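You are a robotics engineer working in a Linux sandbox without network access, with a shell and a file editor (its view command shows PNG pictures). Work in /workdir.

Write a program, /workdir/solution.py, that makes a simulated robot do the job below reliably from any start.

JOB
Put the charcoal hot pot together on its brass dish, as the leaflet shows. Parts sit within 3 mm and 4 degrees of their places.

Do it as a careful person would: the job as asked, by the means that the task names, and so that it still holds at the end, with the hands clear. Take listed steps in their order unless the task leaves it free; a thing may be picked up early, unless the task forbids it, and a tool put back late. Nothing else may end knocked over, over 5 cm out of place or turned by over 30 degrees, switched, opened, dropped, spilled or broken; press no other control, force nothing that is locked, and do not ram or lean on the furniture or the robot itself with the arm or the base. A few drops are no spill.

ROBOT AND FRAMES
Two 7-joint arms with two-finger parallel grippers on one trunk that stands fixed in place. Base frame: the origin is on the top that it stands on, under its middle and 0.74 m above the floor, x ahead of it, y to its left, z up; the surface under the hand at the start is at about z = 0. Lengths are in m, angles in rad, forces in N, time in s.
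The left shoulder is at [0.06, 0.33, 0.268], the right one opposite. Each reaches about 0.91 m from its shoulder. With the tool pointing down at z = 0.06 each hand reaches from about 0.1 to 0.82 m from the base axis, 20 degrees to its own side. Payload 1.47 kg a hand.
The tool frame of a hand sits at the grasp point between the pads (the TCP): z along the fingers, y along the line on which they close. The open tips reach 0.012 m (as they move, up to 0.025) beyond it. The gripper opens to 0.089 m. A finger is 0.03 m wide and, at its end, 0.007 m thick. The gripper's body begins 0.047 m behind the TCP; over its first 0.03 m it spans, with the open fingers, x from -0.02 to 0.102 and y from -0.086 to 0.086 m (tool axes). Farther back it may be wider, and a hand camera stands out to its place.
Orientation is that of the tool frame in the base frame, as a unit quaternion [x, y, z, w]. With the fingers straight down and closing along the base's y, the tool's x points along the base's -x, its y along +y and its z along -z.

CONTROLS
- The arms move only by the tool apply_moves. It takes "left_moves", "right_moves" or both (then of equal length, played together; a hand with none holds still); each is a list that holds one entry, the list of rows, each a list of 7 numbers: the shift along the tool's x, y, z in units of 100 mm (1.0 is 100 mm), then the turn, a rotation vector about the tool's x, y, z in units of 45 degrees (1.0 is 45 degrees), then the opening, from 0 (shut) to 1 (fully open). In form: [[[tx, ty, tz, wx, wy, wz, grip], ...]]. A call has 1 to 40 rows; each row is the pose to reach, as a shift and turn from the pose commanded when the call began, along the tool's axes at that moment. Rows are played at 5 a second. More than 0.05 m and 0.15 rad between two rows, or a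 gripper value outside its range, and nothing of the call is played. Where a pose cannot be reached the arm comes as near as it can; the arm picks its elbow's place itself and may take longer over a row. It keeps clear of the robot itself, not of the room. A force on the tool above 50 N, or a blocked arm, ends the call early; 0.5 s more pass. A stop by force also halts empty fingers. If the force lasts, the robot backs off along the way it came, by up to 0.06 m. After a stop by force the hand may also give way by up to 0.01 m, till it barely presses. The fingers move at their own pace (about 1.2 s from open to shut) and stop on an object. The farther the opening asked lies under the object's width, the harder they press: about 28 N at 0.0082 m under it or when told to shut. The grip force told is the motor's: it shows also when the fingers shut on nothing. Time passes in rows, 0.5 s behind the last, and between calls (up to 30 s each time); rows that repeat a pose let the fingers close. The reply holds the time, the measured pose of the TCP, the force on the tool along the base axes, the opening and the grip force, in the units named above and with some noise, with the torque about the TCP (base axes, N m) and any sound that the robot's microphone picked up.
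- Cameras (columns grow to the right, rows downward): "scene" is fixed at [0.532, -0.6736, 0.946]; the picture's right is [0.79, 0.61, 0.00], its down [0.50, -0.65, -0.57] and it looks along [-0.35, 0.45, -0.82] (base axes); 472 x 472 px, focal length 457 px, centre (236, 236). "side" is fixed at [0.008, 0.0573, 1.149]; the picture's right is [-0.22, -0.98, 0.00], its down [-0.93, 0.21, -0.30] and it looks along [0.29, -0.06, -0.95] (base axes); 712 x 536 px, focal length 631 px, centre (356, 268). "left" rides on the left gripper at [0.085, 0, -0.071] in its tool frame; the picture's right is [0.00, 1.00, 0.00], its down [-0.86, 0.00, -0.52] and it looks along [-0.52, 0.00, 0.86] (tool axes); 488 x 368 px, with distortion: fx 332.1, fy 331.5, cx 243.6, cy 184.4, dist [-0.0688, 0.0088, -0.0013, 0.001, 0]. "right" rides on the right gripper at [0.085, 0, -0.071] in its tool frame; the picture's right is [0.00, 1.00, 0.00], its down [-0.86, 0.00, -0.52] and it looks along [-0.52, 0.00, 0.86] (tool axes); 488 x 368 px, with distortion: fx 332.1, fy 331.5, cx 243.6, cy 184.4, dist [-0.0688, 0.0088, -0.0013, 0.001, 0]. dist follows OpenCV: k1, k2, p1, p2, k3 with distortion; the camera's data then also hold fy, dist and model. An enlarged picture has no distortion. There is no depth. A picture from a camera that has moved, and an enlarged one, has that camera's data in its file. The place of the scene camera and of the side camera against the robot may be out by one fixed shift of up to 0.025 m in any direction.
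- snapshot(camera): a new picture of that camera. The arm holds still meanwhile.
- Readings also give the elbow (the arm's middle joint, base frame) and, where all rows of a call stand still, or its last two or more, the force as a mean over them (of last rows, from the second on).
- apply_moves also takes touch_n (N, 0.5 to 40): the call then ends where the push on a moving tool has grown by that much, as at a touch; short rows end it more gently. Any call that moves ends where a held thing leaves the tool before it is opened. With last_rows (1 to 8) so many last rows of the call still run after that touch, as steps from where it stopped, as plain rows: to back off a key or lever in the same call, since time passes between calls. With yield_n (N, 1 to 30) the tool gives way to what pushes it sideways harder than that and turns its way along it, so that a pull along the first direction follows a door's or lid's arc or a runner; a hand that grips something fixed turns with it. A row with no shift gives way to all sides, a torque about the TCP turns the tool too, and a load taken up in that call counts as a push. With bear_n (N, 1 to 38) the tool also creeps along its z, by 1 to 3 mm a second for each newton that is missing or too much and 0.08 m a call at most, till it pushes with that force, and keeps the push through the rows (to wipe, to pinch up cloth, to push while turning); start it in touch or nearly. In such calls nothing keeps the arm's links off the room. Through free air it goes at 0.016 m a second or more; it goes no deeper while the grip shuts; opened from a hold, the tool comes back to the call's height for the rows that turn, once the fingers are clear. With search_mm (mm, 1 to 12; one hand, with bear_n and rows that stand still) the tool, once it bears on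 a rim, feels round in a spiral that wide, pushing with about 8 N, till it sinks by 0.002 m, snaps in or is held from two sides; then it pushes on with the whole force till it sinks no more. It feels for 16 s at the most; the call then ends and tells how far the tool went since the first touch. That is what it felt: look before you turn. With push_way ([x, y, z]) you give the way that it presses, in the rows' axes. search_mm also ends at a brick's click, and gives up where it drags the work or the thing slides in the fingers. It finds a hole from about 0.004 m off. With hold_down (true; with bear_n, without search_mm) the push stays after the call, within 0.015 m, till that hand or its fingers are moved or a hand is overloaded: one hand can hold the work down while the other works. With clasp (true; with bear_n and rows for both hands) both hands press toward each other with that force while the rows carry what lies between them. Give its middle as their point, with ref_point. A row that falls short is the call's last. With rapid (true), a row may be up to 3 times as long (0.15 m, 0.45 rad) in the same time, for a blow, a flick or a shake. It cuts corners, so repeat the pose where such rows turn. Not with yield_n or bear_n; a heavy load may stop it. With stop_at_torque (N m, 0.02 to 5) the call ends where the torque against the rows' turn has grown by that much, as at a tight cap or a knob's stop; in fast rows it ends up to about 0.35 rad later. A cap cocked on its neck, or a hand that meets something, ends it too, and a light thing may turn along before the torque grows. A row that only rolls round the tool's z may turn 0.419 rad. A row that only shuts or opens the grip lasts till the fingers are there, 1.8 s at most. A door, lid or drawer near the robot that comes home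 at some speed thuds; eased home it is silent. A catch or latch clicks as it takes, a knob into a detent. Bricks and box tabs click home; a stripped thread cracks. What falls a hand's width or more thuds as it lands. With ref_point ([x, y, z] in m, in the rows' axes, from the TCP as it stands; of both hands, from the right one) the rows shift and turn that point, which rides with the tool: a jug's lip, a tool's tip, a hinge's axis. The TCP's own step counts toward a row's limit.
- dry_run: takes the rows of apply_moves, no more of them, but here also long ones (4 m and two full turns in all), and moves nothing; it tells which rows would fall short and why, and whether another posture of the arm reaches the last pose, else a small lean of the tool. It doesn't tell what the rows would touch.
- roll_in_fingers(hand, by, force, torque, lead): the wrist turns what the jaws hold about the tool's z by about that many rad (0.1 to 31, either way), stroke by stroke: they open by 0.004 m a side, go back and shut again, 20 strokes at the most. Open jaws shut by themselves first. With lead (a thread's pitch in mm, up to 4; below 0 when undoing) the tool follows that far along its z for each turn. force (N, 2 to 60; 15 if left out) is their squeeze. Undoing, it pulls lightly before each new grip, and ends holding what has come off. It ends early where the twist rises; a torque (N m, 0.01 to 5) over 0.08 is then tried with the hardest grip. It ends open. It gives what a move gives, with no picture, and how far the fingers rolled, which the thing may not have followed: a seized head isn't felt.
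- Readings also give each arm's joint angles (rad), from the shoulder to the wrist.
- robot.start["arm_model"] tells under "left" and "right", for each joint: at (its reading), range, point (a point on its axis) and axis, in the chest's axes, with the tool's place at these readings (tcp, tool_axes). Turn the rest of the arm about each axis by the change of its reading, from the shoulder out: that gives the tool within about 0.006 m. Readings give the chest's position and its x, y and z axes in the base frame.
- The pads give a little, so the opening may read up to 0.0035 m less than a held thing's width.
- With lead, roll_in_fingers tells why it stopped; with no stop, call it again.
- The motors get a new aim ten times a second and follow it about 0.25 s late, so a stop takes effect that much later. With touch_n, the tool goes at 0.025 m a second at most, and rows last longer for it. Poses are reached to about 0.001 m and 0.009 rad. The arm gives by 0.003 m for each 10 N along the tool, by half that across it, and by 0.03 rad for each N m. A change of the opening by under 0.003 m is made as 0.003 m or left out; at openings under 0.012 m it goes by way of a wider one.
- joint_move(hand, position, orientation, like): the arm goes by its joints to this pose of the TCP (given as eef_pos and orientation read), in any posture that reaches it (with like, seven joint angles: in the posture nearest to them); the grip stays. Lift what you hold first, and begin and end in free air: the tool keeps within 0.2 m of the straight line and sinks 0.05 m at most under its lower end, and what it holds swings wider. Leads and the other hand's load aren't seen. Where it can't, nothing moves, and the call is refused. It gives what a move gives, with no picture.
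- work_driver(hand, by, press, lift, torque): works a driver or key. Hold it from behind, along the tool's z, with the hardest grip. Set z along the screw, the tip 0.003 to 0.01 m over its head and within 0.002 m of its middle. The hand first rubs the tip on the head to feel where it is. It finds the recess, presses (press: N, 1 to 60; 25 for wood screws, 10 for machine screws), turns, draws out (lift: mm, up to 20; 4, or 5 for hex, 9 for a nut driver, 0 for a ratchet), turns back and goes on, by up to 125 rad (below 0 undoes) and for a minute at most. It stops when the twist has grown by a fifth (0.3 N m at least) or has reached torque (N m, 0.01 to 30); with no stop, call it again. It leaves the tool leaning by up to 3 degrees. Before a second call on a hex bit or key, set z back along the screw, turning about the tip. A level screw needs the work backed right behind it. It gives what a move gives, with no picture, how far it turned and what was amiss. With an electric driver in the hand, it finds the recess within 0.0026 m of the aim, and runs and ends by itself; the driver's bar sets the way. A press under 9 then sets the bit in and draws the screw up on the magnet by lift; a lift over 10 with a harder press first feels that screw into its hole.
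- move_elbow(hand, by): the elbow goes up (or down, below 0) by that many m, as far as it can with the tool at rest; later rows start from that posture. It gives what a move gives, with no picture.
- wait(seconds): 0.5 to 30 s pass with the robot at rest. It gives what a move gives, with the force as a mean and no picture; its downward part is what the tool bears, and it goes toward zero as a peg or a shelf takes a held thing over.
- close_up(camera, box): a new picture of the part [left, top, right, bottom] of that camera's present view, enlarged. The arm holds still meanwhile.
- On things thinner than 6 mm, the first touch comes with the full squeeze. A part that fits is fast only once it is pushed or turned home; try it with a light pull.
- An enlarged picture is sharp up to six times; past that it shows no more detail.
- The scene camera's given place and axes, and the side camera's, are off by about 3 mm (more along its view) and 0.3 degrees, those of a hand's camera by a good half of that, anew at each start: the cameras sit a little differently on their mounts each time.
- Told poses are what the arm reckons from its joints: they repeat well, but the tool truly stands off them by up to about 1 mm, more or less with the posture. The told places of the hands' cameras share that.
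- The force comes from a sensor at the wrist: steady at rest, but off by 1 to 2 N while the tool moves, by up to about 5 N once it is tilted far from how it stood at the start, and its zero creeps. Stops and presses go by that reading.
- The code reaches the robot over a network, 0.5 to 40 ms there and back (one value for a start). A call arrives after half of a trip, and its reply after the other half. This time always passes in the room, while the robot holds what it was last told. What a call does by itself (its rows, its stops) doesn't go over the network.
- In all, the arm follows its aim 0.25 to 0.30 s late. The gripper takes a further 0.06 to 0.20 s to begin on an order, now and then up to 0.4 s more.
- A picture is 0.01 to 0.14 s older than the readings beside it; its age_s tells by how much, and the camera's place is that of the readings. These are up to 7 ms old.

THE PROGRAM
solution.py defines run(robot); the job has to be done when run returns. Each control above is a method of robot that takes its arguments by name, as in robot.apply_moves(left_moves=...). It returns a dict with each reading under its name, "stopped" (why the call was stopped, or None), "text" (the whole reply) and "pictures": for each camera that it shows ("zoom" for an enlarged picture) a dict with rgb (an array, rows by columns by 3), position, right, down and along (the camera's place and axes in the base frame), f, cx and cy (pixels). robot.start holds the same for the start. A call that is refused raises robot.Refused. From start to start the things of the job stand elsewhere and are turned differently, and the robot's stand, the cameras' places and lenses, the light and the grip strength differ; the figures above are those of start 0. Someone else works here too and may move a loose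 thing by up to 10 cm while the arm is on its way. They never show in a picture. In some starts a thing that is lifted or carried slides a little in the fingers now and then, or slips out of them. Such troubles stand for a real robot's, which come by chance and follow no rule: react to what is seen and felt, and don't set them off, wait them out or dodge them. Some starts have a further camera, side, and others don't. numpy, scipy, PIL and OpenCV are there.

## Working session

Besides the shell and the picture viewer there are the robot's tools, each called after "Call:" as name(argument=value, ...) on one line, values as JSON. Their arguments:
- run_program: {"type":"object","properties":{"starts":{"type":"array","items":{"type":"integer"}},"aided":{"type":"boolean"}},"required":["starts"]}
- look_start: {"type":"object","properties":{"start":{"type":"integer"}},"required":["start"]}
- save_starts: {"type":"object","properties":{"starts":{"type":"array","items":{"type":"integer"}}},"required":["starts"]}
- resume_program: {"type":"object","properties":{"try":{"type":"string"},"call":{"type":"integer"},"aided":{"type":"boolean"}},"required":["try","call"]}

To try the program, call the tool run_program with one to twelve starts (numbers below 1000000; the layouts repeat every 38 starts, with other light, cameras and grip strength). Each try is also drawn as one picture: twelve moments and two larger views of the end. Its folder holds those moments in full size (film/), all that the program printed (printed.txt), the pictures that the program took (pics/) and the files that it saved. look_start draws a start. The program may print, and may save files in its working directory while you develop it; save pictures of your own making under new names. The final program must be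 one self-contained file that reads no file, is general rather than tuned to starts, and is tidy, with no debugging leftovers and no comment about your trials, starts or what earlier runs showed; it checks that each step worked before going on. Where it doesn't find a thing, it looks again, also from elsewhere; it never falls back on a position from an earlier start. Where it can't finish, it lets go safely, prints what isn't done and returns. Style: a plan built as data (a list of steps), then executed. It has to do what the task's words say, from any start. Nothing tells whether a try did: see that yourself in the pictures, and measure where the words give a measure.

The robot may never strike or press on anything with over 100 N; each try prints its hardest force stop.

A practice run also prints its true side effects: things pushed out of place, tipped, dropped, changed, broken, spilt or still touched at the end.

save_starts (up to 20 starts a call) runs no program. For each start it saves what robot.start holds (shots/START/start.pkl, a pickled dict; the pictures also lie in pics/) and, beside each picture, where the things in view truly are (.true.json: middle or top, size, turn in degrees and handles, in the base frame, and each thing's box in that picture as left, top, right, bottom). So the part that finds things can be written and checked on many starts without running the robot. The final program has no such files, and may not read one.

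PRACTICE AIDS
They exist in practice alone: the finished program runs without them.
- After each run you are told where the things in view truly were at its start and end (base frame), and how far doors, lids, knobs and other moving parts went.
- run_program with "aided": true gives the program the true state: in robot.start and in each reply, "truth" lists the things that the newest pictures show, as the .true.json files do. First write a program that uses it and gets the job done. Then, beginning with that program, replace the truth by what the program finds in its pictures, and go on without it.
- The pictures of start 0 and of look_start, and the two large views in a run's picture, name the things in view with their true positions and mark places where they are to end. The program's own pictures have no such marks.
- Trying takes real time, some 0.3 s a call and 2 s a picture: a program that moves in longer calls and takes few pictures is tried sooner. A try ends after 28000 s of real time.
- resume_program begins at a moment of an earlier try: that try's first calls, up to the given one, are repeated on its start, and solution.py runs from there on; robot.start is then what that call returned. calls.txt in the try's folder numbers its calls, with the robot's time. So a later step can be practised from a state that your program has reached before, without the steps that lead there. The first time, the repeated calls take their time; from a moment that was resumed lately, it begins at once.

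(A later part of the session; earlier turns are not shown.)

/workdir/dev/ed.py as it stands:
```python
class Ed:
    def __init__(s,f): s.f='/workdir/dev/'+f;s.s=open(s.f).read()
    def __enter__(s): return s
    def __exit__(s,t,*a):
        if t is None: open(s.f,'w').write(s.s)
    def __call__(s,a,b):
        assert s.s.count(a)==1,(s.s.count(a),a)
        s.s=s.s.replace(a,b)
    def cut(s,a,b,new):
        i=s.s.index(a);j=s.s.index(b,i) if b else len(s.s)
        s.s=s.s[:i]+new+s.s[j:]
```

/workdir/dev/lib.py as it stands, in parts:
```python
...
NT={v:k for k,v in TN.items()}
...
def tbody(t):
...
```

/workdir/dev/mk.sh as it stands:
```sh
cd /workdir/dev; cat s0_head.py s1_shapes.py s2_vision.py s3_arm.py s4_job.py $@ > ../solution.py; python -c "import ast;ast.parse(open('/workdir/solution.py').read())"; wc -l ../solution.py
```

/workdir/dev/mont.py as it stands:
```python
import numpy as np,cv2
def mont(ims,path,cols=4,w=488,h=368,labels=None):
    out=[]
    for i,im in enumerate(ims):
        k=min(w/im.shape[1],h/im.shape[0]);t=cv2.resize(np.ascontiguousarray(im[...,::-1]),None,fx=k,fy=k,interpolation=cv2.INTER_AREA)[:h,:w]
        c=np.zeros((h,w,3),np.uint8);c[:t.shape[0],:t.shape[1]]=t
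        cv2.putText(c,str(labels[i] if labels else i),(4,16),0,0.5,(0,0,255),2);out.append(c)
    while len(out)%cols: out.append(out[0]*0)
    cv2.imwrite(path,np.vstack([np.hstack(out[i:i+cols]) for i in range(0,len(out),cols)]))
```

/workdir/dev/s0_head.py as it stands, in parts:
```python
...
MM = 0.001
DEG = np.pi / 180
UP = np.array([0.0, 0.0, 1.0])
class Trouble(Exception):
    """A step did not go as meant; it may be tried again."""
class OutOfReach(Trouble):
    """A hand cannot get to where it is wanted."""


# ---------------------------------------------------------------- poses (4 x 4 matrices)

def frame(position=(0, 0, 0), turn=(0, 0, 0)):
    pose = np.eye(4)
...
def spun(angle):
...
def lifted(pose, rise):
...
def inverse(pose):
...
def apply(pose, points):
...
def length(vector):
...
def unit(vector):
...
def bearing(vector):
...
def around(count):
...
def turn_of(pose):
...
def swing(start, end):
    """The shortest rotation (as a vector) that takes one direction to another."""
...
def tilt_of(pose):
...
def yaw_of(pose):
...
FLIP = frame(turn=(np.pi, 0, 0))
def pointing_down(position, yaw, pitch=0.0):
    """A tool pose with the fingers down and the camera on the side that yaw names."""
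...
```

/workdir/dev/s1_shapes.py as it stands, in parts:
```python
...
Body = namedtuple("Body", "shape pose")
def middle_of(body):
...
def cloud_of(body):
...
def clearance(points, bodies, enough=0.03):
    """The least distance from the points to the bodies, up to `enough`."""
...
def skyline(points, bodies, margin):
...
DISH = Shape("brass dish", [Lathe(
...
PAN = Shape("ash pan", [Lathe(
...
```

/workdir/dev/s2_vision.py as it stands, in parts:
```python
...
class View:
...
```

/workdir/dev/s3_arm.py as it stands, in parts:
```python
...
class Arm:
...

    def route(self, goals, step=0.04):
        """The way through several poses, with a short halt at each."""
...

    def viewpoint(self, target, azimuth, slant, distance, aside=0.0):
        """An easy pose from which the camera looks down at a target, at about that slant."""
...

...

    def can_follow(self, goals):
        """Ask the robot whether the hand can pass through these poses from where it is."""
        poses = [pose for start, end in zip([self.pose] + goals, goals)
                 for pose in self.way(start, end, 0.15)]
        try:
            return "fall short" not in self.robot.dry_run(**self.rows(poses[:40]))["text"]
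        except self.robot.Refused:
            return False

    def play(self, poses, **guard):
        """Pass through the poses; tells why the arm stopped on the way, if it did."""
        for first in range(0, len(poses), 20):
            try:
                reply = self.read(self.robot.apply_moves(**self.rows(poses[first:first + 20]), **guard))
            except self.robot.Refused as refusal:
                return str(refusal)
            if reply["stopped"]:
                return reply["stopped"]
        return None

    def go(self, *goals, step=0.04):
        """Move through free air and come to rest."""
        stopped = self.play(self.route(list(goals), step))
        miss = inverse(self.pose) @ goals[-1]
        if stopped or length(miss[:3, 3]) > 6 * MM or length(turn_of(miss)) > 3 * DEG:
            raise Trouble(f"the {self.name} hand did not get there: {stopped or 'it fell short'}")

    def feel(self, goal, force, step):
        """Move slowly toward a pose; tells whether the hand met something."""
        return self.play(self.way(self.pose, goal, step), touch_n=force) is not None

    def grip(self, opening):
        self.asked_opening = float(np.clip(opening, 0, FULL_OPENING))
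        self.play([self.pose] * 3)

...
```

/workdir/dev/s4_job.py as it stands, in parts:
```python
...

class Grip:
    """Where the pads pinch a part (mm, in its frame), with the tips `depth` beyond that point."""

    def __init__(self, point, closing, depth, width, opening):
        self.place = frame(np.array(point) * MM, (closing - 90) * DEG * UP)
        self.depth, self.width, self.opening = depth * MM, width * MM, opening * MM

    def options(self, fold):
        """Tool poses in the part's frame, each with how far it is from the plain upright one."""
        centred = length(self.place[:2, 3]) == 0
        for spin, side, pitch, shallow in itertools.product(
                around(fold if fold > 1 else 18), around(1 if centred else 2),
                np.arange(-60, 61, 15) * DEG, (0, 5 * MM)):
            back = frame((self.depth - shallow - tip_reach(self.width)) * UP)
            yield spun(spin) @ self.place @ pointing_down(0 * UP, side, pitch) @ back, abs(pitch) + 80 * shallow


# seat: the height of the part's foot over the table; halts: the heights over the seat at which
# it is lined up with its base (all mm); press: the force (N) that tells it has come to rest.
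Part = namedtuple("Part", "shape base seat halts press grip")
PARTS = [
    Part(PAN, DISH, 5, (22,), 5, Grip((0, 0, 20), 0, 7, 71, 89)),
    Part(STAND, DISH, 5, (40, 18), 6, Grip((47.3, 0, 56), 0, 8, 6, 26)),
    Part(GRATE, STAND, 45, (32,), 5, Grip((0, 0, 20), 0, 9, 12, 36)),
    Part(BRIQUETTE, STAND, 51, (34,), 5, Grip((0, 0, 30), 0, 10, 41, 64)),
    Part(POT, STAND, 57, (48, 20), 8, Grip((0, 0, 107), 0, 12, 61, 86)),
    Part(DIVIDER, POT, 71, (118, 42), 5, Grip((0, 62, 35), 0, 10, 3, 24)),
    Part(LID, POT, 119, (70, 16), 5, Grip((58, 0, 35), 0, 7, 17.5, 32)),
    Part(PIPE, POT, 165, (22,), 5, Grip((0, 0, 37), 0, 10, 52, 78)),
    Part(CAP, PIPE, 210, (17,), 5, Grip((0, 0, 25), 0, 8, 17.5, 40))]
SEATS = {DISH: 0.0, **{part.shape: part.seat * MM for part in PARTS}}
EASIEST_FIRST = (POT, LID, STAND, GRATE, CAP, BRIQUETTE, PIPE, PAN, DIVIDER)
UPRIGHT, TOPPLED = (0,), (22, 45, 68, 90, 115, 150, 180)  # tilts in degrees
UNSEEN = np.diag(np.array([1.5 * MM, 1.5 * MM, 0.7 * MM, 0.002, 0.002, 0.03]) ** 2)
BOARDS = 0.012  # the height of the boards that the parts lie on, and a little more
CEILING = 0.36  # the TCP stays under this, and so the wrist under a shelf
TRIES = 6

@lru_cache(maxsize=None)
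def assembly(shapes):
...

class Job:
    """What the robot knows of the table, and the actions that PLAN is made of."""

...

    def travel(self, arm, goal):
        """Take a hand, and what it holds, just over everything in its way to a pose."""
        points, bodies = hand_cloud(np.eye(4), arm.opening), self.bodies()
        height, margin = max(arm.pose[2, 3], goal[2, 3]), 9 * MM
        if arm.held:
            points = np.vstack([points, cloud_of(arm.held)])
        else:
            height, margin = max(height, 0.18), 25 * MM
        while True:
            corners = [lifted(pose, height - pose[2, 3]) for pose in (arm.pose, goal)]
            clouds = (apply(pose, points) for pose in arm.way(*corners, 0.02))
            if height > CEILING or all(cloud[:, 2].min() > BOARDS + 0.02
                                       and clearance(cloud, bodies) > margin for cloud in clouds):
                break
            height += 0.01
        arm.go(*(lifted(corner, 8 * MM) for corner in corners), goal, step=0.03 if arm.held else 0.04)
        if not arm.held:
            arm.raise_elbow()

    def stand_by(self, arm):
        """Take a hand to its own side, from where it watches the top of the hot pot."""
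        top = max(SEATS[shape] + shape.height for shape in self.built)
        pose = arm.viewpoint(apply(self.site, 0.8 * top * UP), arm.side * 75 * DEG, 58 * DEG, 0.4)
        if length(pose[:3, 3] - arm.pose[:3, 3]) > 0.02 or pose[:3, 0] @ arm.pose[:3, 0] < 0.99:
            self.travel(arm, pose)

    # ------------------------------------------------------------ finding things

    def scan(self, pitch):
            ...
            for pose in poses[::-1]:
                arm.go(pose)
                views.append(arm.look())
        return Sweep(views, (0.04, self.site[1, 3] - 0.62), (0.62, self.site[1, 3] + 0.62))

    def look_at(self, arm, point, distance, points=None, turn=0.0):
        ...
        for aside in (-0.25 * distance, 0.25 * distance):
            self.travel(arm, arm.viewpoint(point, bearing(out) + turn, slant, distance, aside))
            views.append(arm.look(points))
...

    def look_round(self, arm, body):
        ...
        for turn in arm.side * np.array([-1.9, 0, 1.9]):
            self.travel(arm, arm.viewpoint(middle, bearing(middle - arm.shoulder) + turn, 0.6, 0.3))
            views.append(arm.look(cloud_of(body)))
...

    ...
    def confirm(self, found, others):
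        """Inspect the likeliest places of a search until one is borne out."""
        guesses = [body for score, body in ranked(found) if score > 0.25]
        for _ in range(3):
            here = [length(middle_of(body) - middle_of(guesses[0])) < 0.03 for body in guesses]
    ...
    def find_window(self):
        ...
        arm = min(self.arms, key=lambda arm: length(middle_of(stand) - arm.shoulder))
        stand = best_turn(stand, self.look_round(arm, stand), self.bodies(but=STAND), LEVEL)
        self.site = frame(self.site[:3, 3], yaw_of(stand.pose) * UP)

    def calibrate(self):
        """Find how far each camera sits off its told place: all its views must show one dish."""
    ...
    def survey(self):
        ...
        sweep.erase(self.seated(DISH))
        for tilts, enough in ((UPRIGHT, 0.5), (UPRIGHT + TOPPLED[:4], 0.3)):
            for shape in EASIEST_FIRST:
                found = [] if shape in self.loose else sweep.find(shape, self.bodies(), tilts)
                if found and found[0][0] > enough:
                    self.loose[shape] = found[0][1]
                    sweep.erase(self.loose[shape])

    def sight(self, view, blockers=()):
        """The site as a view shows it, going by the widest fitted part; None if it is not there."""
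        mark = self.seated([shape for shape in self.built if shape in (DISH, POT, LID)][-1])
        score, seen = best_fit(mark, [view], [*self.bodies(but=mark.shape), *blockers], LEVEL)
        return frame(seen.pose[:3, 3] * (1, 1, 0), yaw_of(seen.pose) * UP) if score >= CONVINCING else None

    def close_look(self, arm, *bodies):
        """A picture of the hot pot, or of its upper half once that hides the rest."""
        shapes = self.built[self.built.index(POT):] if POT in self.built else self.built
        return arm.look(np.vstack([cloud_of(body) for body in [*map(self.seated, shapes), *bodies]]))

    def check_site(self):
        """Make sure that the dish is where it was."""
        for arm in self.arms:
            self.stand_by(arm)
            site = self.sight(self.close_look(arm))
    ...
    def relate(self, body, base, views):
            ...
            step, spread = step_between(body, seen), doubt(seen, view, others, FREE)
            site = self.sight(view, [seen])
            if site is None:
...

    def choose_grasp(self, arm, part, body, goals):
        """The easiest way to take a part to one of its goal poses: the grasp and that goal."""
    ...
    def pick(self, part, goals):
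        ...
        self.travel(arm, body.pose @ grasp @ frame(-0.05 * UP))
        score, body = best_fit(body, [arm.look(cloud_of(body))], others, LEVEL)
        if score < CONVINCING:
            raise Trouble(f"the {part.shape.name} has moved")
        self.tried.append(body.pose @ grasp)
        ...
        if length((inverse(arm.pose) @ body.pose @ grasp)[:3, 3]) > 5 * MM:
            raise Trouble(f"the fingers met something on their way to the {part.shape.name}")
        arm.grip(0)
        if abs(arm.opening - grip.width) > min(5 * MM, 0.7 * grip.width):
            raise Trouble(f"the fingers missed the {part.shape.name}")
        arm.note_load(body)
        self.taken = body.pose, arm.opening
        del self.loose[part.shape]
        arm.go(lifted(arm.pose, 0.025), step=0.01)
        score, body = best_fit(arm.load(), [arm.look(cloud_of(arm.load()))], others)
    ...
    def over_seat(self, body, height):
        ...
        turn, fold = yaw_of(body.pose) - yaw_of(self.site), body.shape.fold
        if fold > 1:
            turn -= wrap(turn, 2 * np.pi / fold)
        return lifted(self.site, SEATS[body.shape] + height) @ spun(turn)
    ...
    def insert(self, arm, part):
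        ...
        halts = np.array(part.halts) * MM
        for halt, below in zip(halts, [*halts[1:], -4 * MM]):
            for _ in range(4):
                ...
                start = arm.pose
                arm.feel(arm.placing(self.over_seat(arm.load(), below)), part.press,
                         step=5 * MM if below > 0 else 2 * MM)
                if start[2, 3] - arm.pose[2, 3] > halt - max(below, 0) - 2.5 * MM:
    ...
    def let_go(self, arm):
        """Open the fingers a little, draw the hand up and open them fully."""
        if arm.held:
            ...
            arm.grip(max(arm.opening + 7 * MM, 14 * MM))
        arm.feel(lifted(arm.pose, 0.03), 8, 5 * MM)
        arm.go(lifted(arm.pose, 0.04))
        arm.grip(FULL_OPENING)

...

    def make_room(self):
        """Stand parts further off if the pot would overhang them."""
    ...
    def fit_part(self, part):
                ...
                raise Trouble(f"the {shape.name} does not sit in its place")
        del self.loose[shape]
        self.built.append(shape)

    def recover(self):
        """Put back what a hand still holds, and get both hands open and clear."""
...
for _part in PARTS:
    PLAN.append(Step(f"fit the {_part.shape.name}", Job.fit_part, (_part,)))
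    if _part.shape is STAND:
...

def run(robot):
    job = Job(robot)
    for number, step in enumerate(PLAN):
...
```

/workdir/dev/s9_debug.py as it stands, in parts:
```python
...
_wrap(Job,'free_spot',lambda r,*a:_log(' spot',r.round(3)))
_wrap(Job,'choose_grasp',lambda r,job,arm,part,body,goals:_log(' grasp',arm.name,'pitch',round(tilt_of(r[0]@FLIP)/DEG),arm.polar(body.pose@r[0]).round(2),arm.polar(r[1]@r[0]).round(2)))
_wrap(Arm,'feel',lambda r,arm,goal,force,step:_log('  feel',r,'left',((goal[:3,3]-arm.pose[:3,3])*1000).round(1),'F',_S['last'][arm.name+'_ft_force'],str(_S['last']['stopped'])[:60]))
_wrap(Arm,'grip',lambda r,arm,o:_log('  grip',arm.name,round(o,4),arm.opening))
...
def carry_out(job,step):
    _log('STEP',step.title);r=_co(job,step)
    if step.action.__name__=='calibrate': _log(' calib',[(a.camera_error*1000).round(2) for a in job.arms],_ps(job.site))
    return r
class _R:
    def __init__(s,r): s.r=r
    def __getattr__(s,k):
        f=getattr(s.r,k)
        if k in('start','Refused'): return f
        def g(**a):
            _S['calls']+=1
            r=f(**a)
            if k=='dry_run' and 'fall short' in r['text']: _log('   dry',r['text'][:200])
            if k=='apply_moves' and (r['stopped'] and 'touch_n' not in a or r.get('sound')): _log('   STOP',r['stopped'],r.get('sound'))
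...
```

```bash
cd /workdir/dev; cat > e2.py <<'EOF'
from ed import Ed
with Ed('s3_arm.py') as e:
    e.cut('    def route(self','    def viewpoint','''    def route(self, goals, step):
        """The way through several poses."""
        return [pose for start, end in zip([self.pose] + goals, goals) for pose in self.way(start, end, step)]

''')
    e.cut('    def can_follow','    def grip(','''    def can_follow(self, goals):
        """Ask the robot whether the hand can pass through these poses from where it is."""
        try:
            return "fall short" not in self.robot.dry_run(**self.rows(self.route(goals, 0.15)[:40]))["text"]
        except self.robot.Refused:
            return False

    def play(self, poses, **guard):
        """Pass through the poses; tells why the arm was stopped on the way, if it was."""
        for first in range(0, len(poses), 20):
            stretch = poses[first:first + 20]
            try:
                reply = self.read(self.robot.apply_moves(**self.rows(stretch), **guard))
            except self.robot.Refused as refusal:
                raise OutOfReach(f"the {self.name} hand cannot move so: {refusal}") from refusal
            miss = inverse(self.pose) @ stretch[-1]
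            if reply["stopped"]:
                return reply["stopped"]
            if length(miss[:3, 3]) > 7 * MM or length(turn_of(miss)) > 4 * DEG:
                raise OutOfReach(f"the {self.name} hand fell short")
        return None

    def go(self, *goals, step=0.04):
        """Move through free air and come to rest."""
        stopped = self.play(self.route(list(goals), step) + [goals[-1]])
        if stopped:
            raise Trouble(f"the {self.name} hand was {stopped}")

    def feel(self, goal, force, step):
        """Move slowly toward a pose, until the hand is there or meets something."""
        self.play(self.way(self.pose, goal, step), touch_n=force)

''')
with Ed('s4_job.py') as e:
    e.cut('class Grip:','SEATS = ','''class Grip:
    """Where the pads pinch a part (mm, in its frame), with the tips `depth` beyond that point.

    The tool comes from above and closes along x, unless it is rolled (degrees, about y).
    """

    def __init__(self, point, depth, width, opening, roll=0):
        self.place = frame(np.array(point) * MM, (0, roll * DEG, 0)) @ spun(np.pi / 2)
        self.depth, self.width, self.opening = depth * MM, width * MM, opening * MM

    def options(self, fold):
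        """Tool poses in the part's frame, each with how far it is from the plain one."""
        centred = length(self.place[:2, 3]) == 0
        for spin, side, pitch, shallow in itertools.product(
                around(fold or 18), around(1 if centred else 2), np.arange(-90, 91, 15) * DEG, (0, 5 * MM)):
            back = frame((self.depth - shallow - tip_reach(self.width)) * UP)
            grasp = spun(spin) @ self.place @ pointing_down(0 * UP, side, pitch) @ back
            yield grasp, abs(pitch) + 80 * shallow


# seat: the height of the part's foot over the table; halts: the heights over the seat at which it
# is lined up with its base (all mm); grips: the one to fit it with, then one for when it has toppled.
Part = namedtuple("Part", "shape base seat halts grips")
PARTS = [
    Part(PAN, DISH, 5, (22,), [Grip((0, 0, 20), 7, 71, 89), Grip((0, 0, 6), 7, 71, 89, 180)]),
    Part(STAND, DISH, 5, (40, 18), [Grip((47.3, 0, 56), 8, 6, 26), Grip((47.3, 0, 8), 8, 6, 26, 180)]),
    Part(GRATE, STAND, 45, (32,), [Grip((0, 0, 20), 9, 12, 36), Grip((35, 0, 3), 10, 6, 26, 90)]),
    Part(BRIQUETTE, STAND, 51, (34,), [Grip((0, 0, 30), 10, 41, 64), Grip((0, 0, 20), 8, 40, 62, 90)]),
    Part(POT, STAND, 57, (48, 20), [Grip((0, 0, 107), 12, 61, 86), Grip((43, 0, 2), 7, 6, 26, 180)]),
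    Part(DIVIDER, POT, 71, (118, 42), [Grip((0, 62, 35), 10, 3, 24), Grip((0, 62, 20), 10, 3, 24, 180)]),
    Part(LID, POT, 119, (70, 16), [Grip((58, 0, 35), 7, 17.5, 32), Grip((78, 0, 5), 9, 10, 32, 101)]),
    Part(PIPE, POT, 165, (22,), [Grip((0, 0, 37), 10, 52, 78), Grip((0, 0, 14), 8, 56, 80, 180)]),
    Part(CAP, PIPE, 210, (17,), [Grip((0, 0, 25), 8, 17.5, 40), Grip((0, 0, 6), 8, 54, 76, 180)])]
''')
    e.cut('CEILING = ','@lru_cache','''LEAN = 66 * DEG  # the most that a hand leans while it takes or puts a part
TRIES = 8


''')
    e('''class Job:
''','''def resting_poses(shape, grasp, spot):
    """Poses on a spot in which a part that is held like that stands as upright as the hand allows."""
    lean = swing(grasp[:3, 2], -UP)
    for tilt in {max(0.0, length(lean) - share * LEAN) for share in (0.5, 0.75, 0.99)}:
        pose = frame(turn=tilt * unit(lean)) @ frame(-shape.middle)
        pose = lifted(pose, -apply(pose, shape.cloud)[:, 2].min())
        yield from (frame(spot, turn * UP) @ pose for turn in around(12))


class Job:
''')
    e.cut('    def travel(','    def stand_by','''    def travel(self, arm, goal):
        """Take a hand, and what it holds, just over everything in its way to a pose."""
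        poses = [arm.pose] + arm.way(arm.pose, goal, 0.025 if arm.held else 0.035)
        points = hand_cloud(np.eye(4), arm.opening)
        points = np.vstack([points, cloud_of(arm.held)]) if arm.held else points
        clouds, heights = np.array([apply(pose, points) for pose in poses]), np.array(poses)[:, 2, 3]
        tops = np.maximum(skyline(clouds, self.bodies(), 0.03), BOARDS if arm.held else 0.11)
        needed = heights + (tops - clouds[..., 2]).max(1) + 0.022
        if not arm.held:
            needed = np.maximum(needed, heights)
        apart = length(np.array(poses)[:, None, :2, 3] - np.array(poses)[:, :2, 3])
        needed = (needed - 2.5 * apart).max(1)
        needed = np.minimum(np.maximum.accumulate(needed), np.maximum.accumulate(needed[::-1])[::-1])
        poses = [lifted(pose, rise) for pose, rise in zip(poses, needed - heights)]
        arm.go(poses[0], *poses, poses[-1], goal, step=0.03 if arm.held else 0.04)
        if not arm.held:
            arm.raise_elbow()

    def aim(self, arm, *sight):
        """Take a hand's camera to a viewpoint, or as near to it as it gets."""
        pose = arm.viewpoint(*sight)
        if length(pose[:3, 3] - arm.pose[:3, 3]) > 0.02 or pose[:3, 0] @ arm.pose[:3, 0] < 0.99:
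            with suppress(OutOfReach):
                self.travel(arm, pose)

''')
    e.cut('        pose = arm.viewpoint(apply(self.site, 0.8','    # ------------------------------------------------------------ finding','''        self.aim(arm, apply(self.site, 0.8 * top * UP), arm.side * 75 * DEG, 58 * DEG, 0.4)

''')
    e('''                arm.go(pose)
''','''                self.travel(arm, pose)
''')
    e('''self.travel(arm, arm.viewpoint(point, bearing(out) + turn, slant, distance, aside))''','''self.aim(arm, point, bearing(out) + turn, slant, distance, aside)''')
    e('''self.travel(arm, arm.viewpoint(middle, bearing(middle - arm.shoulder) + turn, 0.6, 0.3))''','''self.aim(arm, middle, bearing(middle - arm.shoulder) + turn, 0.6, 0.3)''')
    e.cut('        guesses = [body for score, body in ranked(found) if score > 0.25]','        for _ in range(3)','''        guesses = [body for _, body in ranked((score - 0.15 * (tilt_of(body.pose) > 0.5), body)
                                              for score, body in found if score > 0.25)]
''')
    e.cut('        stand = best_turn(stand, self.look_round','    def calibrate','''        views = self.look_round(arm, stand) + self.side_views()
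        self.site = frame(self.site[:3, 3], (window_bearing(stand, views) + np.pi / 2) * UP)

''')
    e.cut('        for tilts, enough in ((UPRIGHT, 0.5)','    def close_look','''        for shape in EASIEST_FIRST:
            found = [] if shape in self.loose else sweep.find(shape, self.bodies(), UPRIGHT)
            if found and found[0][0] > 0.5:
                self.loose[shape] = found[0][1]
                sweep.erase(self.loose[shape])
        for shape in [shape for shape in EASIEST_FIRST if shape not in self.loose]:
            others = self.bodies()
            found = sweep.find(shape, others, UPRIGHT) + sweep.find(shape, others, TOPPLED)
            self.loose[shape] = self.confirm(found, others) or self.locate(shape)

    def sight(self, view, body=None):
        """The site as a view shows it, going by a wide part other than the body; None if it is not there."""
        for shape in (LID, POT, DISH):
            if shape in self.built and not (body and SEATS[body.shape] <= SEATS[shape]):
                blockers = self.bodies(but=shape) + ([body] if body else [])
                score, seen = best_fit(self.seated(shape), [view], blockers, LEVEL)
                if score >= CONVINCING:
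                    return frame(seen.pose[:3, 3] * (1, 1, 0), yaw_of(seen.pose) * UP)
        return None

''')
    e('''    def check_site(self):''','''    def side_views(self, *bodies):
        """Pictures of the hot pot from the left and from the right."""
        for arm in self.arms:
            self.stand_by(arm)
        return [self.close_look(arm, *bodies) for arm in self.arms]

    def check_site(self):''')
    e('site = self.sight(view, [seen])','site = self.sight(view, seen)')
    e.cut('    def choose_grasp(','        score, body = best_fit(body, [arm.look(cloud_of(body))], others, LEVEL)','''    def choose_grasp(self, arm, body, grips, goals):
        """The easiest grip, grasp and goal pose for a body; `goals` lists the poses for a grasp."""
        others, options = self.bodies(but=body.shape), []
        for grip in grips:
            for grasp, oddness in grip.options(body.shape.fold):
                tool = body.pose @ grasp
                lean = tilt_of(tool @ FLIP)
                cost = arm.strain(tool) + 0.8 * oddness + 0.6 * lean + 0.3 * sum(
                    length(turn_of(inverse(tool) @ earlier)) < 0.5 for earlier in self.tried)
                if lean < LEAN and cost < np.inf:
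                    options.append((cost, grip, grasp))
        choices = []
        for cost, grip, grasp in sorted(options, key=lambda option: option[0]):
            if len(choices) >= 12 and cost > -choices[11][0]:
                break
            cost += self.crowding(body.pose @ grasp, grip.opening, others)
            if cost < np.inf and clearance(hand_cloud(body.pose @ grasp, grip.opening), [body], MM) > 0.3 * MM:
                ends = ranked((-arm.strain(goal @ grasp) - 3 * tilt_of(goal), goal)
                              for goal in goals(grasp) if tilt_of(goal @ grasp @ FLIP) < LEAN)
                for ease, goal in ends[:6]:
                    ease -= cost + self.crowding(goal @ grasp, grip.width + 7 * MM, others)
                    choices = ranked(choices + [(ease, grip, grasp, goal)]) if ease > -np.inf else choices
        for _, grip, grasp, goal in choices[:24]:
            tool = body.pose @ grasp
            if arm.can_follow([tool @ frame(-0.05 * UP), tool, lifted(tool, 0.06),
                               lifted(goal @ grasp, 0.06), goal @ grasp]):
                return grip, grasp, goal
            self.tried.append(tool)
        return None

    def pick(self, body, grips, goals):
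        """Take a part up; gives the arm that holds it and the goal pose that suits its grasp."""
        shape, others, nearer = body.shape, self.bodies(but=body.shape), self.arm_for(middle_of(body))
        for arm in (nearer, self.other(nearer)):
            self.stand_by(self.other(arm))
            choice = self.choose_grasp(arm, body, grips, goals)
            if choice:
                break
        else:
            raise NoGrasp(f"neither hand has a way to take the {shape.name} as it lies")
        grip, grasp, goal = choice
        self.travel(arm, body.pose @ grasp @ frame(-0.05 * UP))
''')
    e('''f"the {part.shape.name} has moved"''','''f"the {shape.name} has moved"''')
    e('''on their way to the {part.shape.name}''','''on their way to the {shape.name}''')
    e('''missed the {part.shape.name}''','''missed the {shape.name}''')
    e('''        del self.loose[part.shape]
        arm.go(''','''        del self.loose[shape]
        arm.go(''')
    e('if fold > 1:\n            turn -=','if fold:\n            turn -=')
    e('[*halts[1:], -4 * MM]','[*halts[1:], -0.3 * MM]')
    e('''below)), part.press,
                         step=5 * MM if below > 0 else 2 * MM)''','''below)), 4, (5 if below > 0 else 2) * MM)''')
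    e.cut('''        arm.feel(lifted(arm.pose, 0.03), 8, 5 * MM)''','        arm.grip(FULL_OPENING)','''        with suppress(OutOfReach):
            arm.feel(arm.pose @ frame(-0.05 * UP), 8, 5 * MM)
''')
    e('draw the hand up and','draw the hand back and')
    e.cut('    def make_room','    def recover','''    def set_aside(self, part):
        """Take a part to a free spot, and leave it there as upright as one grasp allows."""
        spot = self.free_spot(self.arm_for(middle_of(self.loose[part.shape])), part.shape)
        self.set_down(*self.pick(self.locate(part.shape), part.grips,
                                 lambda grasp: resting_poses(part.shape, grasp, spot)))

    def make_room(self):
        """Stand parts further off if the pot would overhang them."""
        for part in PARTS[1:]:
            gap = length(cloud_of(self.loose[part.shape])[:, :2] - self.site[:2, 3]).min()
            if gap < (0.1 if SEATS[part.shape] > SEATS[POT] else 0.06):
                self.set_aside(part)

    def fit_part(self, part):
        """Fetch a part, put it on its seat and check from both sides that it sits there."""
        shape = part.shape
        self.check_site()
        if not self.sits(self.locate(shape)):
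            goals = [self.seated(shape).pose @ spun(turn) for turn in around(shape.fold or 12)]
            try:
                arm, goal = self.pick(self.loose[shape], part.grips[:1], lambda grasp: goals)
            except NoGrasp:
                self.set_aside(part)
                raise
            self.travel(arm, arm.placing(lifted(goal, part.halts[0] * MM)))
            self.insert(arm, part)
            self.let_go(arm)
        views = self.side_views(self.loose[shape])
        self.loose[shape] = self.relate(self.loose[shape], part.base, views)
        if not self.sits(self.loose[shape]):
            raise Trouble(f"the {shape.name} does not sit in its place")
        del self.loose[shape]
        self.built.append(shape)
        self.review(views)

    def review(self, views):
        """Check that the earlier parts that show still sit; take off what is over one that does not."""
        fitted = PARTS[:len(self.built) - 1]
        for index, part in enumerate(fitted[:-1]):
            if part.shape in (POT, LID, PIPE):
                body = self.relate(self.seated(part.shape), part.base, views)
                if not self.sits(body):
                    for later in fitted[:index:-1]:
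                        self.loose[later.shape] = self.seated(self.built.pop())
                        self.set_aside(later)
                    self.loose[self.built.pop()] = body
                    raise Trouble(f"the {part.shape.name} has left its seat")

    def build_up_to(self, part):
        """Fit a part, after any earlier one that had to come off again."""
        while part.shape not in self.built:
            self.fit_part(PARTS[len(self.built) - 1])

''')
    e('Job.fit_part, (_part,)','Job.build_up_to, (_part,)')
with Ed('s0_head.py') as e:
    e('''where it is wanted."""
''','''where it is wanted."""


class NoGrasp(Trouble):
    """A part lies so that no hand can take it to where it is wanted."""
''')
with Ed('s9_debug.py') as e:
    e.cut("_wrap(Job,'choose_grasp'","_wrap(Arm,'feel'","""_wrap(Job,'choose_grasp',lambda r,job,arm,body,*a:_log(' grasp',arm.name,*(('pitch',round(tilt_of(r[1]@FLIP)/DEG),arm.polar(body.pose@r[1]).round(2),arm.polar(r[2]@r[1]).round(2),'tilt',round(tilt_of(r[2])/DEG)) if r else ['none'])))
""")
    e("""    _log('STEP',step.title);r=_co(job,step)
""","""    _log('STEP',step.title)
    if _S.get('state'):
        s=_S.pop('state');N={x.name:x for x in SEATS};job.site=s['site'];job.built=[N[n] for n in s['built']];job.loose={N[n]:Body(N[n],p) for n,p in s['loose']}
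        for a,c in zip(job.arms,s['cam']): a.camera_error=c
    _p.dump(dict(site=job.site,built=[s.name for s in job.built],loose=[(s.name,b.pose) for s,b in job.loose.items()],cam=[a.camera_error for a in job.arms],title=step.title),open(f"state{_S['calls']}.pkl",'wb'))
    r=_co(job,step)
    if 'truth' in _S:
        T=_S['truth'];d=np.array(T['brass dish']['centre'])
        _log(' TRUE',*[f"{n.split()[-1]}{((np.array(t['centre'])-d*(1,1,0))*1000).round().astype(int).tolist()}y{t['yaw']:.0f}t{t['tilt']}" for n,t in T.items() if length((t['centre']-d)[:2])<.03])
""")
    e("""            if k=='dry_run'""","""            if r.get('truth'): _S.setdefault('truth',{}).update({t['name']:t for t in (r['truth']['things'] if isinstance(r['truth'],dict) else r['truth'])})
            if k=='apply_moves' and 'out of reach' in r['text']: _log('   SHORT',[r[n+'_eef_pos']+r[n+'_joint angles'] for n in('left','right') if n+'_moves' in a])
            if k=='dry_run'""")
    e("""def run(robot):
""","""def _resume(s):
    _S['state']=s;del PLAN[:[x.title for x in PLAN].index(s['title'])]
def run(robot):
    for n in('left','right'):
        if n not in robot.start['pictures']: robot.start['pictures'][n]=robot.snapshot(camera=n)['pictures'][n]
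""")
EOF
python e2.py; cat > rs.sh <<'EOF'
# rs.sh RUN CALL [extra.py]: build a solution that goes on from a saved state
cd /workdir/dev; python -c "
import sys;print('_resume(_p.loads(',repr(open('/workdir/runs/$1/state$2.pkl','rb').read()),'))')" > x_res.py; sh mk.sh s9_debug.py x_res.py $3
EOF
sh mk.sh s9_debug.py; cat t1.py
```

```text
1537 ../solution.py
from lib import *
class R: start=pickle.load(open('../shots/0/start.pkl','rb'))
job=Job(R());job.site=frame((0.39,-0.05,0));job.built=[DISH]
for arm in job.arms:
    for az,sl,d in ((arm.side*75*DEG,58*DEG,.4),(0,.6,.3),(1.9,.6,.3)):
        p=arm.viewpoint(job.site[:3,3],az,sl,d);cam=p@arm.mount
        l=apply(inverse(cam),job.site[:3,3]);print(p[:3,3].round(3),cam[:3,3].round(3),(l[:2]/l[2]*332).round(),arm.polar(p).round(2),arm.strain(p))
    w=arm.way(arm.pose,p);print(len(w),max(length((inverse(a)@b)[:3,3]) for a,b in zip(w,w[1:])),max(length(turn_of(inverse(a)@b)) for a,b in zip(w,w[1:])),np.abs(w[-1]-p).max())
V,T=pickle.load(open('../runs/008_start5/survey.pkl','rb'))
job.site=frame((*T['brass dish']['centre'][:2],0));job.loose={s:tbody(T[NT[s]]) for s in EASIEST_FIRST}
Arm.can_follow=lambda *a:True
for part in PARTS:
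    b=job.loose[part.shape];arm=job.arm_for(middle_of(b));t=time.time()
    g,goal=job.choose_grasp(arm,part,b,[job.seated(part.shape).pose@spun(t) for t in around(part.shape.fold if part.shape.fold>1 else 12)])
    print(part.shape.name,round(time.time()-t,1),g[:3,3].round(3),round(tilt_of(g@FLIP)/DEG),arm.polar(b.pose@g).round(2),arm.polar(goal@g).round(2),clearance(hand_cloud(goal@g,part.grip.width+.007),job.bodies(part.shape)))
    del job.loose[part.shape];job.built.append(part.shape)
```

```bash
cd /workdir/dev; cat > e3.py <<'EOF'
from ed import Ed
with Ed('s4_job.py') as e:
    e.cut('        """A picture of the hot pot, or of its upper','    def side_views','''        """A picture of the hot pot and of the bodies over it."""
        return arm.look(np.vstack([cloud_of(body) for body in [*map(self.seated, self.built), *bodies]]))

''')
EOF
python e3.py; cat > t1.py <<'EOF'
from lib import *
class R: start=pickle.load(open('../shots/0/start.pkl','rb'))
job=Job(R());job.built=[DISH]
V,T=pickle.load(open('../runs/008_start5/survey.pkl','rb'))
job.site=frame((*T['brass dish']['centre'][:2],0));job.loose={s:tbody(T[NT[s]]) for s in EASIEST_FIRST}
Arm.can_follow=lambda *a:True
def play(arm,poses,**k):
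    P=[arm.pose]+poses
    print('    rows',len(poses),round(max(length((inverse(a)@b)[:3,3]) for a,b in zip(P,P[1:])),3),round(max(length(turn_of(inverse(a)@b)) for a,b in zip(P,P[1:])),3),[int(p[2,3]*1000) for p in P[::2]]);arm.pose=poses[-1]
Arm.play=play;Arm.raise_elbow=lambda a:0
TI={PAN:(90,180),STAND:(90,180),GRATE:(148,),BRIQUETTE:(90,),POT:(138,180),DIVIDER:(70,180),LID:(159,),PIPE:(70,96,180),CAP:(45,127)}
for part in PARTS:
    s=part.shape;b=job.loose[s];arm=job.arm_for(middle_of(b));t=time.time()
    goals=[job.seated(s).pose@spun(t) for t in around(s.fold or 12)]
    gr,g,goal=job.choose_grasp(arm,b,part.grips[:1],lambda g:goals)
    print(s.name,round(time.time()-t,1),round(tilt_of(g@FLIP)/DEG),arm.polar(b.pose@g).round(2),arm.polar(goal@g).round(2))
    del job.loose[s]
    arm.pose=lifted(b.pose@g,.025);arm.opening=gr.width;arm.held=Body(s,inverse(g));job.travel(arm,arm.placing(lifted(goal,part.halts[0]*MM)));arm.held=None
    keep=job.loose;job.loose={}
    for ti in TI[s]:
        out=[]
        for d in (0,1.5,3,4.5):
            spot=np.array([.35,job.site[1,3]+.25*arm.side,0])
            p=spun(d)@frame(turn=(ti*DEG,0,0))@spun(np.pi/2*(s is BRIQUETTE));p=frame(spot)@lifted(p,-apply(p,s.cloud)[:,2].min());t=time.time()
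            c=job.choose_grasp(arm,Body(s,p),part.grips[:1],lambda g:goals)
            if c: out.append(f'direct {tilt_of(p@c[1]@FLIP)/DEG:.0f}/{tilt_of(c[1]@FLIP)/DEG:.0f}');continue
            c=job.choose_grasp(arm,Body(s,p),part.grips,lambda g:resting_poses(s,g,spot))
            out.append(f'g{part.grips.index(c[0])} {tilt_of(p@c[1]@FLIP)/DEG:.0f}/{tilt_of(c[2]@c[1]@FLIP)/DEG:.0f}->{tilt_of(c[2])/DEG:.0f} {time.time()-t:.0f}s' if c else 'none')
        print('    tilt',ti,out)
    job.loose=keep;job.built.append(s)
EOF
python t1.py
```

```text
ash pan 0.5 15 [ 0.17 -0.89  0.04  0.07  0.19  0.18] [ 0.47 -0.79  0.04  0.09  0.17  0.2 ]
    rows 17 0.026 0.022 [65, 69, 69, 69, 75, 77, 77, 71, 62]
    tilt 90 ['direct 60/30', 'g0 30/60->0 1s', 'direct 60/30', 'none']
    tilt 180 ['g1 30/65->85 2s', 'g1 30/65->85 2s', 'g1 30/65->85 1s', 'g1 30/65->85 1s']
fire stand 0.2 0 [ 0.21  0.1   0.08  1.55  0.   -0.  ] [ 0.45 -0.89  0.08 -0.15 -0.    0.  ]
    rows 38 0.028 0.082 [107, 106, 106, 106, 106, 106, 106, 144, 144, 144, 144, 144, 144, 144, 144, 125, 125, 125, 125, 117]
    tilt 90 ['direct 60/30', 'direct 48/45', 'direct 62/30', 'g1 62/65->85 1s']
    tilt 180 ['g1 45/65->70 3s', 'g1 45/65->70 3s', 'g1 45/65->70 3s', 'g1 45/65->70 3s']
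iron grate 0.1 15 [ 0.16  0.95  0.04  0.01 -0.21  0.15] [ 0.47  0.8   0.08  0.25 -0.23  0.13]
    rows 19 0.027 0.014 [65, 69, 69, 69, 69, 100, 124, 124, 124, 112]
    tilt 148 ['g1 58/65->25 1s', 'g1 63/65->25 1s', 'g1 58/65->25 1s', 'g1 63/65->25 0s']
charcoal briquette 0.0 0 [ 0.3  -0.47  0.05 -0.3  -0.    0.  ] [ 0.46 -0.79  0.09  0.27 -0.    0.  ]
    rows 15 0.026 0.039 [78, 77, 77, 85, 132, 140, 140, 128]
    tilt 90 ['none', 'none', 'none', 'none']
copper pot 0.0 0 [ 0.4   0.22  0.13 -0.24 -0.    0.  ] [ 0.46 -0.79  0.17 -0.78  0.    0.  ]
    rows 25 0.03 0.083 [150, 149, 149, 163, 189, 199, 199, 199, 199, 228, 228, 228, 220]
    tilt 138 ['g1 27/65->100 0s', 'g0 48/65->25 0s', 'g0 63/65->10 0s', 'g1 27/65->100 0s']
    tilt 180 ['g1 15/65->100 0s', 'g1 15/65->100 0s', 'g1 15/65->100 0s', 'g1 15/65->100 0s']
broth divider 0.1 0 [ 0.23 -0.5   0.06  0.1  -0.    0.  ] [ 0.51  0.88  0.12  0.69 -0.   -0.  ]
    rows 35 0.028 0.081 [82, 83, 83, 83, 83, 83, 83, 83, 83, 91, 116, 163, 196, 225, 248, 248, 248, 238]
    tilt 70 ['g0 55/15->0 0s', 'g0 55/15->0 0s', 'g0 55/15->0 0s', 'g0 25/45->0 0s']
    tilt 180 ['g1 60/65->55 1s', 'g1 60/65->55 1s', 'g1 30/65->85 0s', 'g1 60/65->55 1s']
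ring lid 0.1 0 [ 0.4  -0.17  0.06  0.5  -0.   -0.  ] [ 0.42  0.89  0.17  0.68 -0.   -0.  ]
    rows 28 0.028 0.075 [85, 86, 86, 86, 103, 118, 118, 141, 180, 199, 251, 251, 251, 239, 241]
    tilt 159 ['none', 'none', 'none', 'none']
chimney pipe 0.4 0 [ 0.44 -0.27  0.06 -0.6  -0.    0.  ] [ 0.46 -0.79  0.21  0.1  -0.    0.  ]
    rows 21 0.026 0.018 [84, 83, 83, 121, 170, 200, 213, 248, 248, 248, 236]
    tilt 70 ['direct 25/45', 'direct 25/45', 'direct 55/15', 'direct 10/60']
    tilt 96 ['direct 36/60', 'direct 36/60', 'direct 51/45', 'none']
    tilt 180 ['g1 45/65->70 2s', 'g1 45/65->70 2s', 'g1 45/65->70 2s', 'g1 45/65->70 2s']
damper cap 0.2 0 [ 0.42  0.33  0.05  0.38 -0.   -0.  ] [ 0.46  0.79  0.25 -0.1  -0.   -0.  ]
    rows 22 0.023 0.006 [77, 75, 91, 128, 171, 197, 231, 273, 280, 280, 280, 268]
    tilt 45 ['direct 45/0', 'direct 31/15', 'direct 31/15', 'direct 39/15']
    tilt 127 ['g1 7/65->55 1s', 'g1 7/65->55 1s', 'g1 7/65->55 1s', 'g1 18/65->55 1s']
```

```bash
cd /workdir/dev; cat > e3.py <<'EOF'
from ed import Ed
with Ed('s4_job.py') as e:
    e('''rolled (degrees, about y).
''','''rolled about y (degrees);
    `spin` turns the whole grip about the part's axis.
''')
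    e('''opening, roll=0):
        self.place = frame(np''','''opening, roll=0, spin=0):
        self.place = spun(spin * DEG) @ frame(np''')
    e('Grip((0, 0, 20), 8, 40, 62, 90)','Grip((0, 0, 26), 8, 47, 68, 0, 30)')
    e('10, 32, 101)','10, 32, 101, 90)')
    e('- 3 * tilt_of(goal)','- 6 * tilt_of(goal)')
EOF
python e3.py; python t1.py | grep -v rows | cut -c1-120; sh mk.sh s9_debug.py
```

```text
ash pan 0.3 15 [ 0.17 -0.89  0.04  0.07  0.19  0.18] [ 0.47 -0.79  0.04  0.09  0.17  0.2 ]
    tilt 90 ['direct 60/30', 'g0 30/60->0 1s', 'direct 60/30', 'none']
    tilt 180 ['g1 45/65->70 2s', 'g1 45/65->70 1s', 'g1 45/65->70 1s', 'g1 45/65->70 1s']
fire stand 0.2 0 [ 0.21  0.1   0.08  1.55  0.   -0.  ] [ 0.45 -0.89  0.08 -0.15 -0.    0.  ]
    tilt 90 ['direct 60/30', 'direct 48/45', 'direct 62/30', 'g1 62/65->85 1s']
    tilt 180 ['g1 45/65->70 3s', 'g1 45/65->70 3s', 'g1 45/65->70 3s', 'g1 45/65->70 3s']
iron grate 0.1 15 [ 0.16  0.95  0.04  0.01 -0.21  0.15] [ 0.47  0.8   0.08  0.25 -0.23  0.13]
    tilt 148 ['g1 58/65->25 1s', 'g1 63/65->25 1s', 'g1 58/65->25 1s', 'g1 63/65->25 1s']
charcoal briquette 0.0 0 [ 0.3  -0.47  0.05 -0.3  -0.    0.  ] [ 0.46 -0.79  0.09  0.27 -0.    0.  ]
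    tilt 90 ['g1 30/60->0 0s', 'g1 30/60->0 0s', 'g1 30/60->0 0s', 'none']
copper pot 0.0 0 [ 0.4   0.22  0.13 -0.24 -0.    0.  ] [ 0.46 -0.79  0.17 -0.78  0.    0.  ]
    tilt 138 ['g1 27/65->100 0s', 'g0 48/65->25 0s', 'g0 63/65->10 0s', 'g1 27/65->100 0s']
    tilt 180 ['g1 15/65->100 0s', 'g1 15/65->100 0s', 'g1 15/65->100 0s', 'g1 15/65->100 0s']
broth divider 0.1 0 [ 0.23 -0.5   0.06  0.1  -0.    0.  ] [ 0.51  0.88  0.12  0.69 -0.   -0.  ]
    tilt 70 ['g0 55/15->0 0s', 'g0 55/15->0 0s', 'g0 55/15->0 0s', 'g0 25/45->0 0s']
    tilt 180 ['g1 60/65->55 1s', 'g1 60/65->55 1s', 'g1 60/65->55 0s', 'g1 60/65->55 1s']
ring lid 0.1 0 [ 0.4  -0.17  0.06  0.5  -0.   -0.  ] [ 0.42  0.89  0.17  0.68 -0.   -0.  ]
    tilt 159 ['g1 58/65->36 0s', 'g1 58/65->36 0s', 'none', 'g1 59/65->35 0s']
chimney pipe 0.4 0 [ 0.44 -0.27  0.06 -0.6  -0.    0.  ] [ 0.46 -0.79  0.21  0.1  -0.    0.  ]
    tilt 70 ['direct 25/45', 'direct 25/45', 'direct 55/15', 'direct 10/60']
    tilt 96 ['direct 36/60', 'direct 36/60', 'direct 51/45', 'none']
    tilt 180 ['g1 45/65->70 2s', 'g1 45/65->70 2s', 'g1 45/65->70 2s', 'g1 45/65->70 2s']
damper cap 0.2 0 [ 0.42  0.33  0.05  0.38 -0.   -0.  ] [ 0.46  0.79  0.25 -0.1  -0.   -0.  ]
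    tilt 45 ['direct 45/0', 'direct 31/15', 'direct 31/15', 'direct 39/15']
    tilt 127 ['g1 7/65->55 1s', 'g1 7/65->55 1s', 'g1 7/65->55 1s', 'g1 18/65->55 1s']
1537 ../solution.py
```

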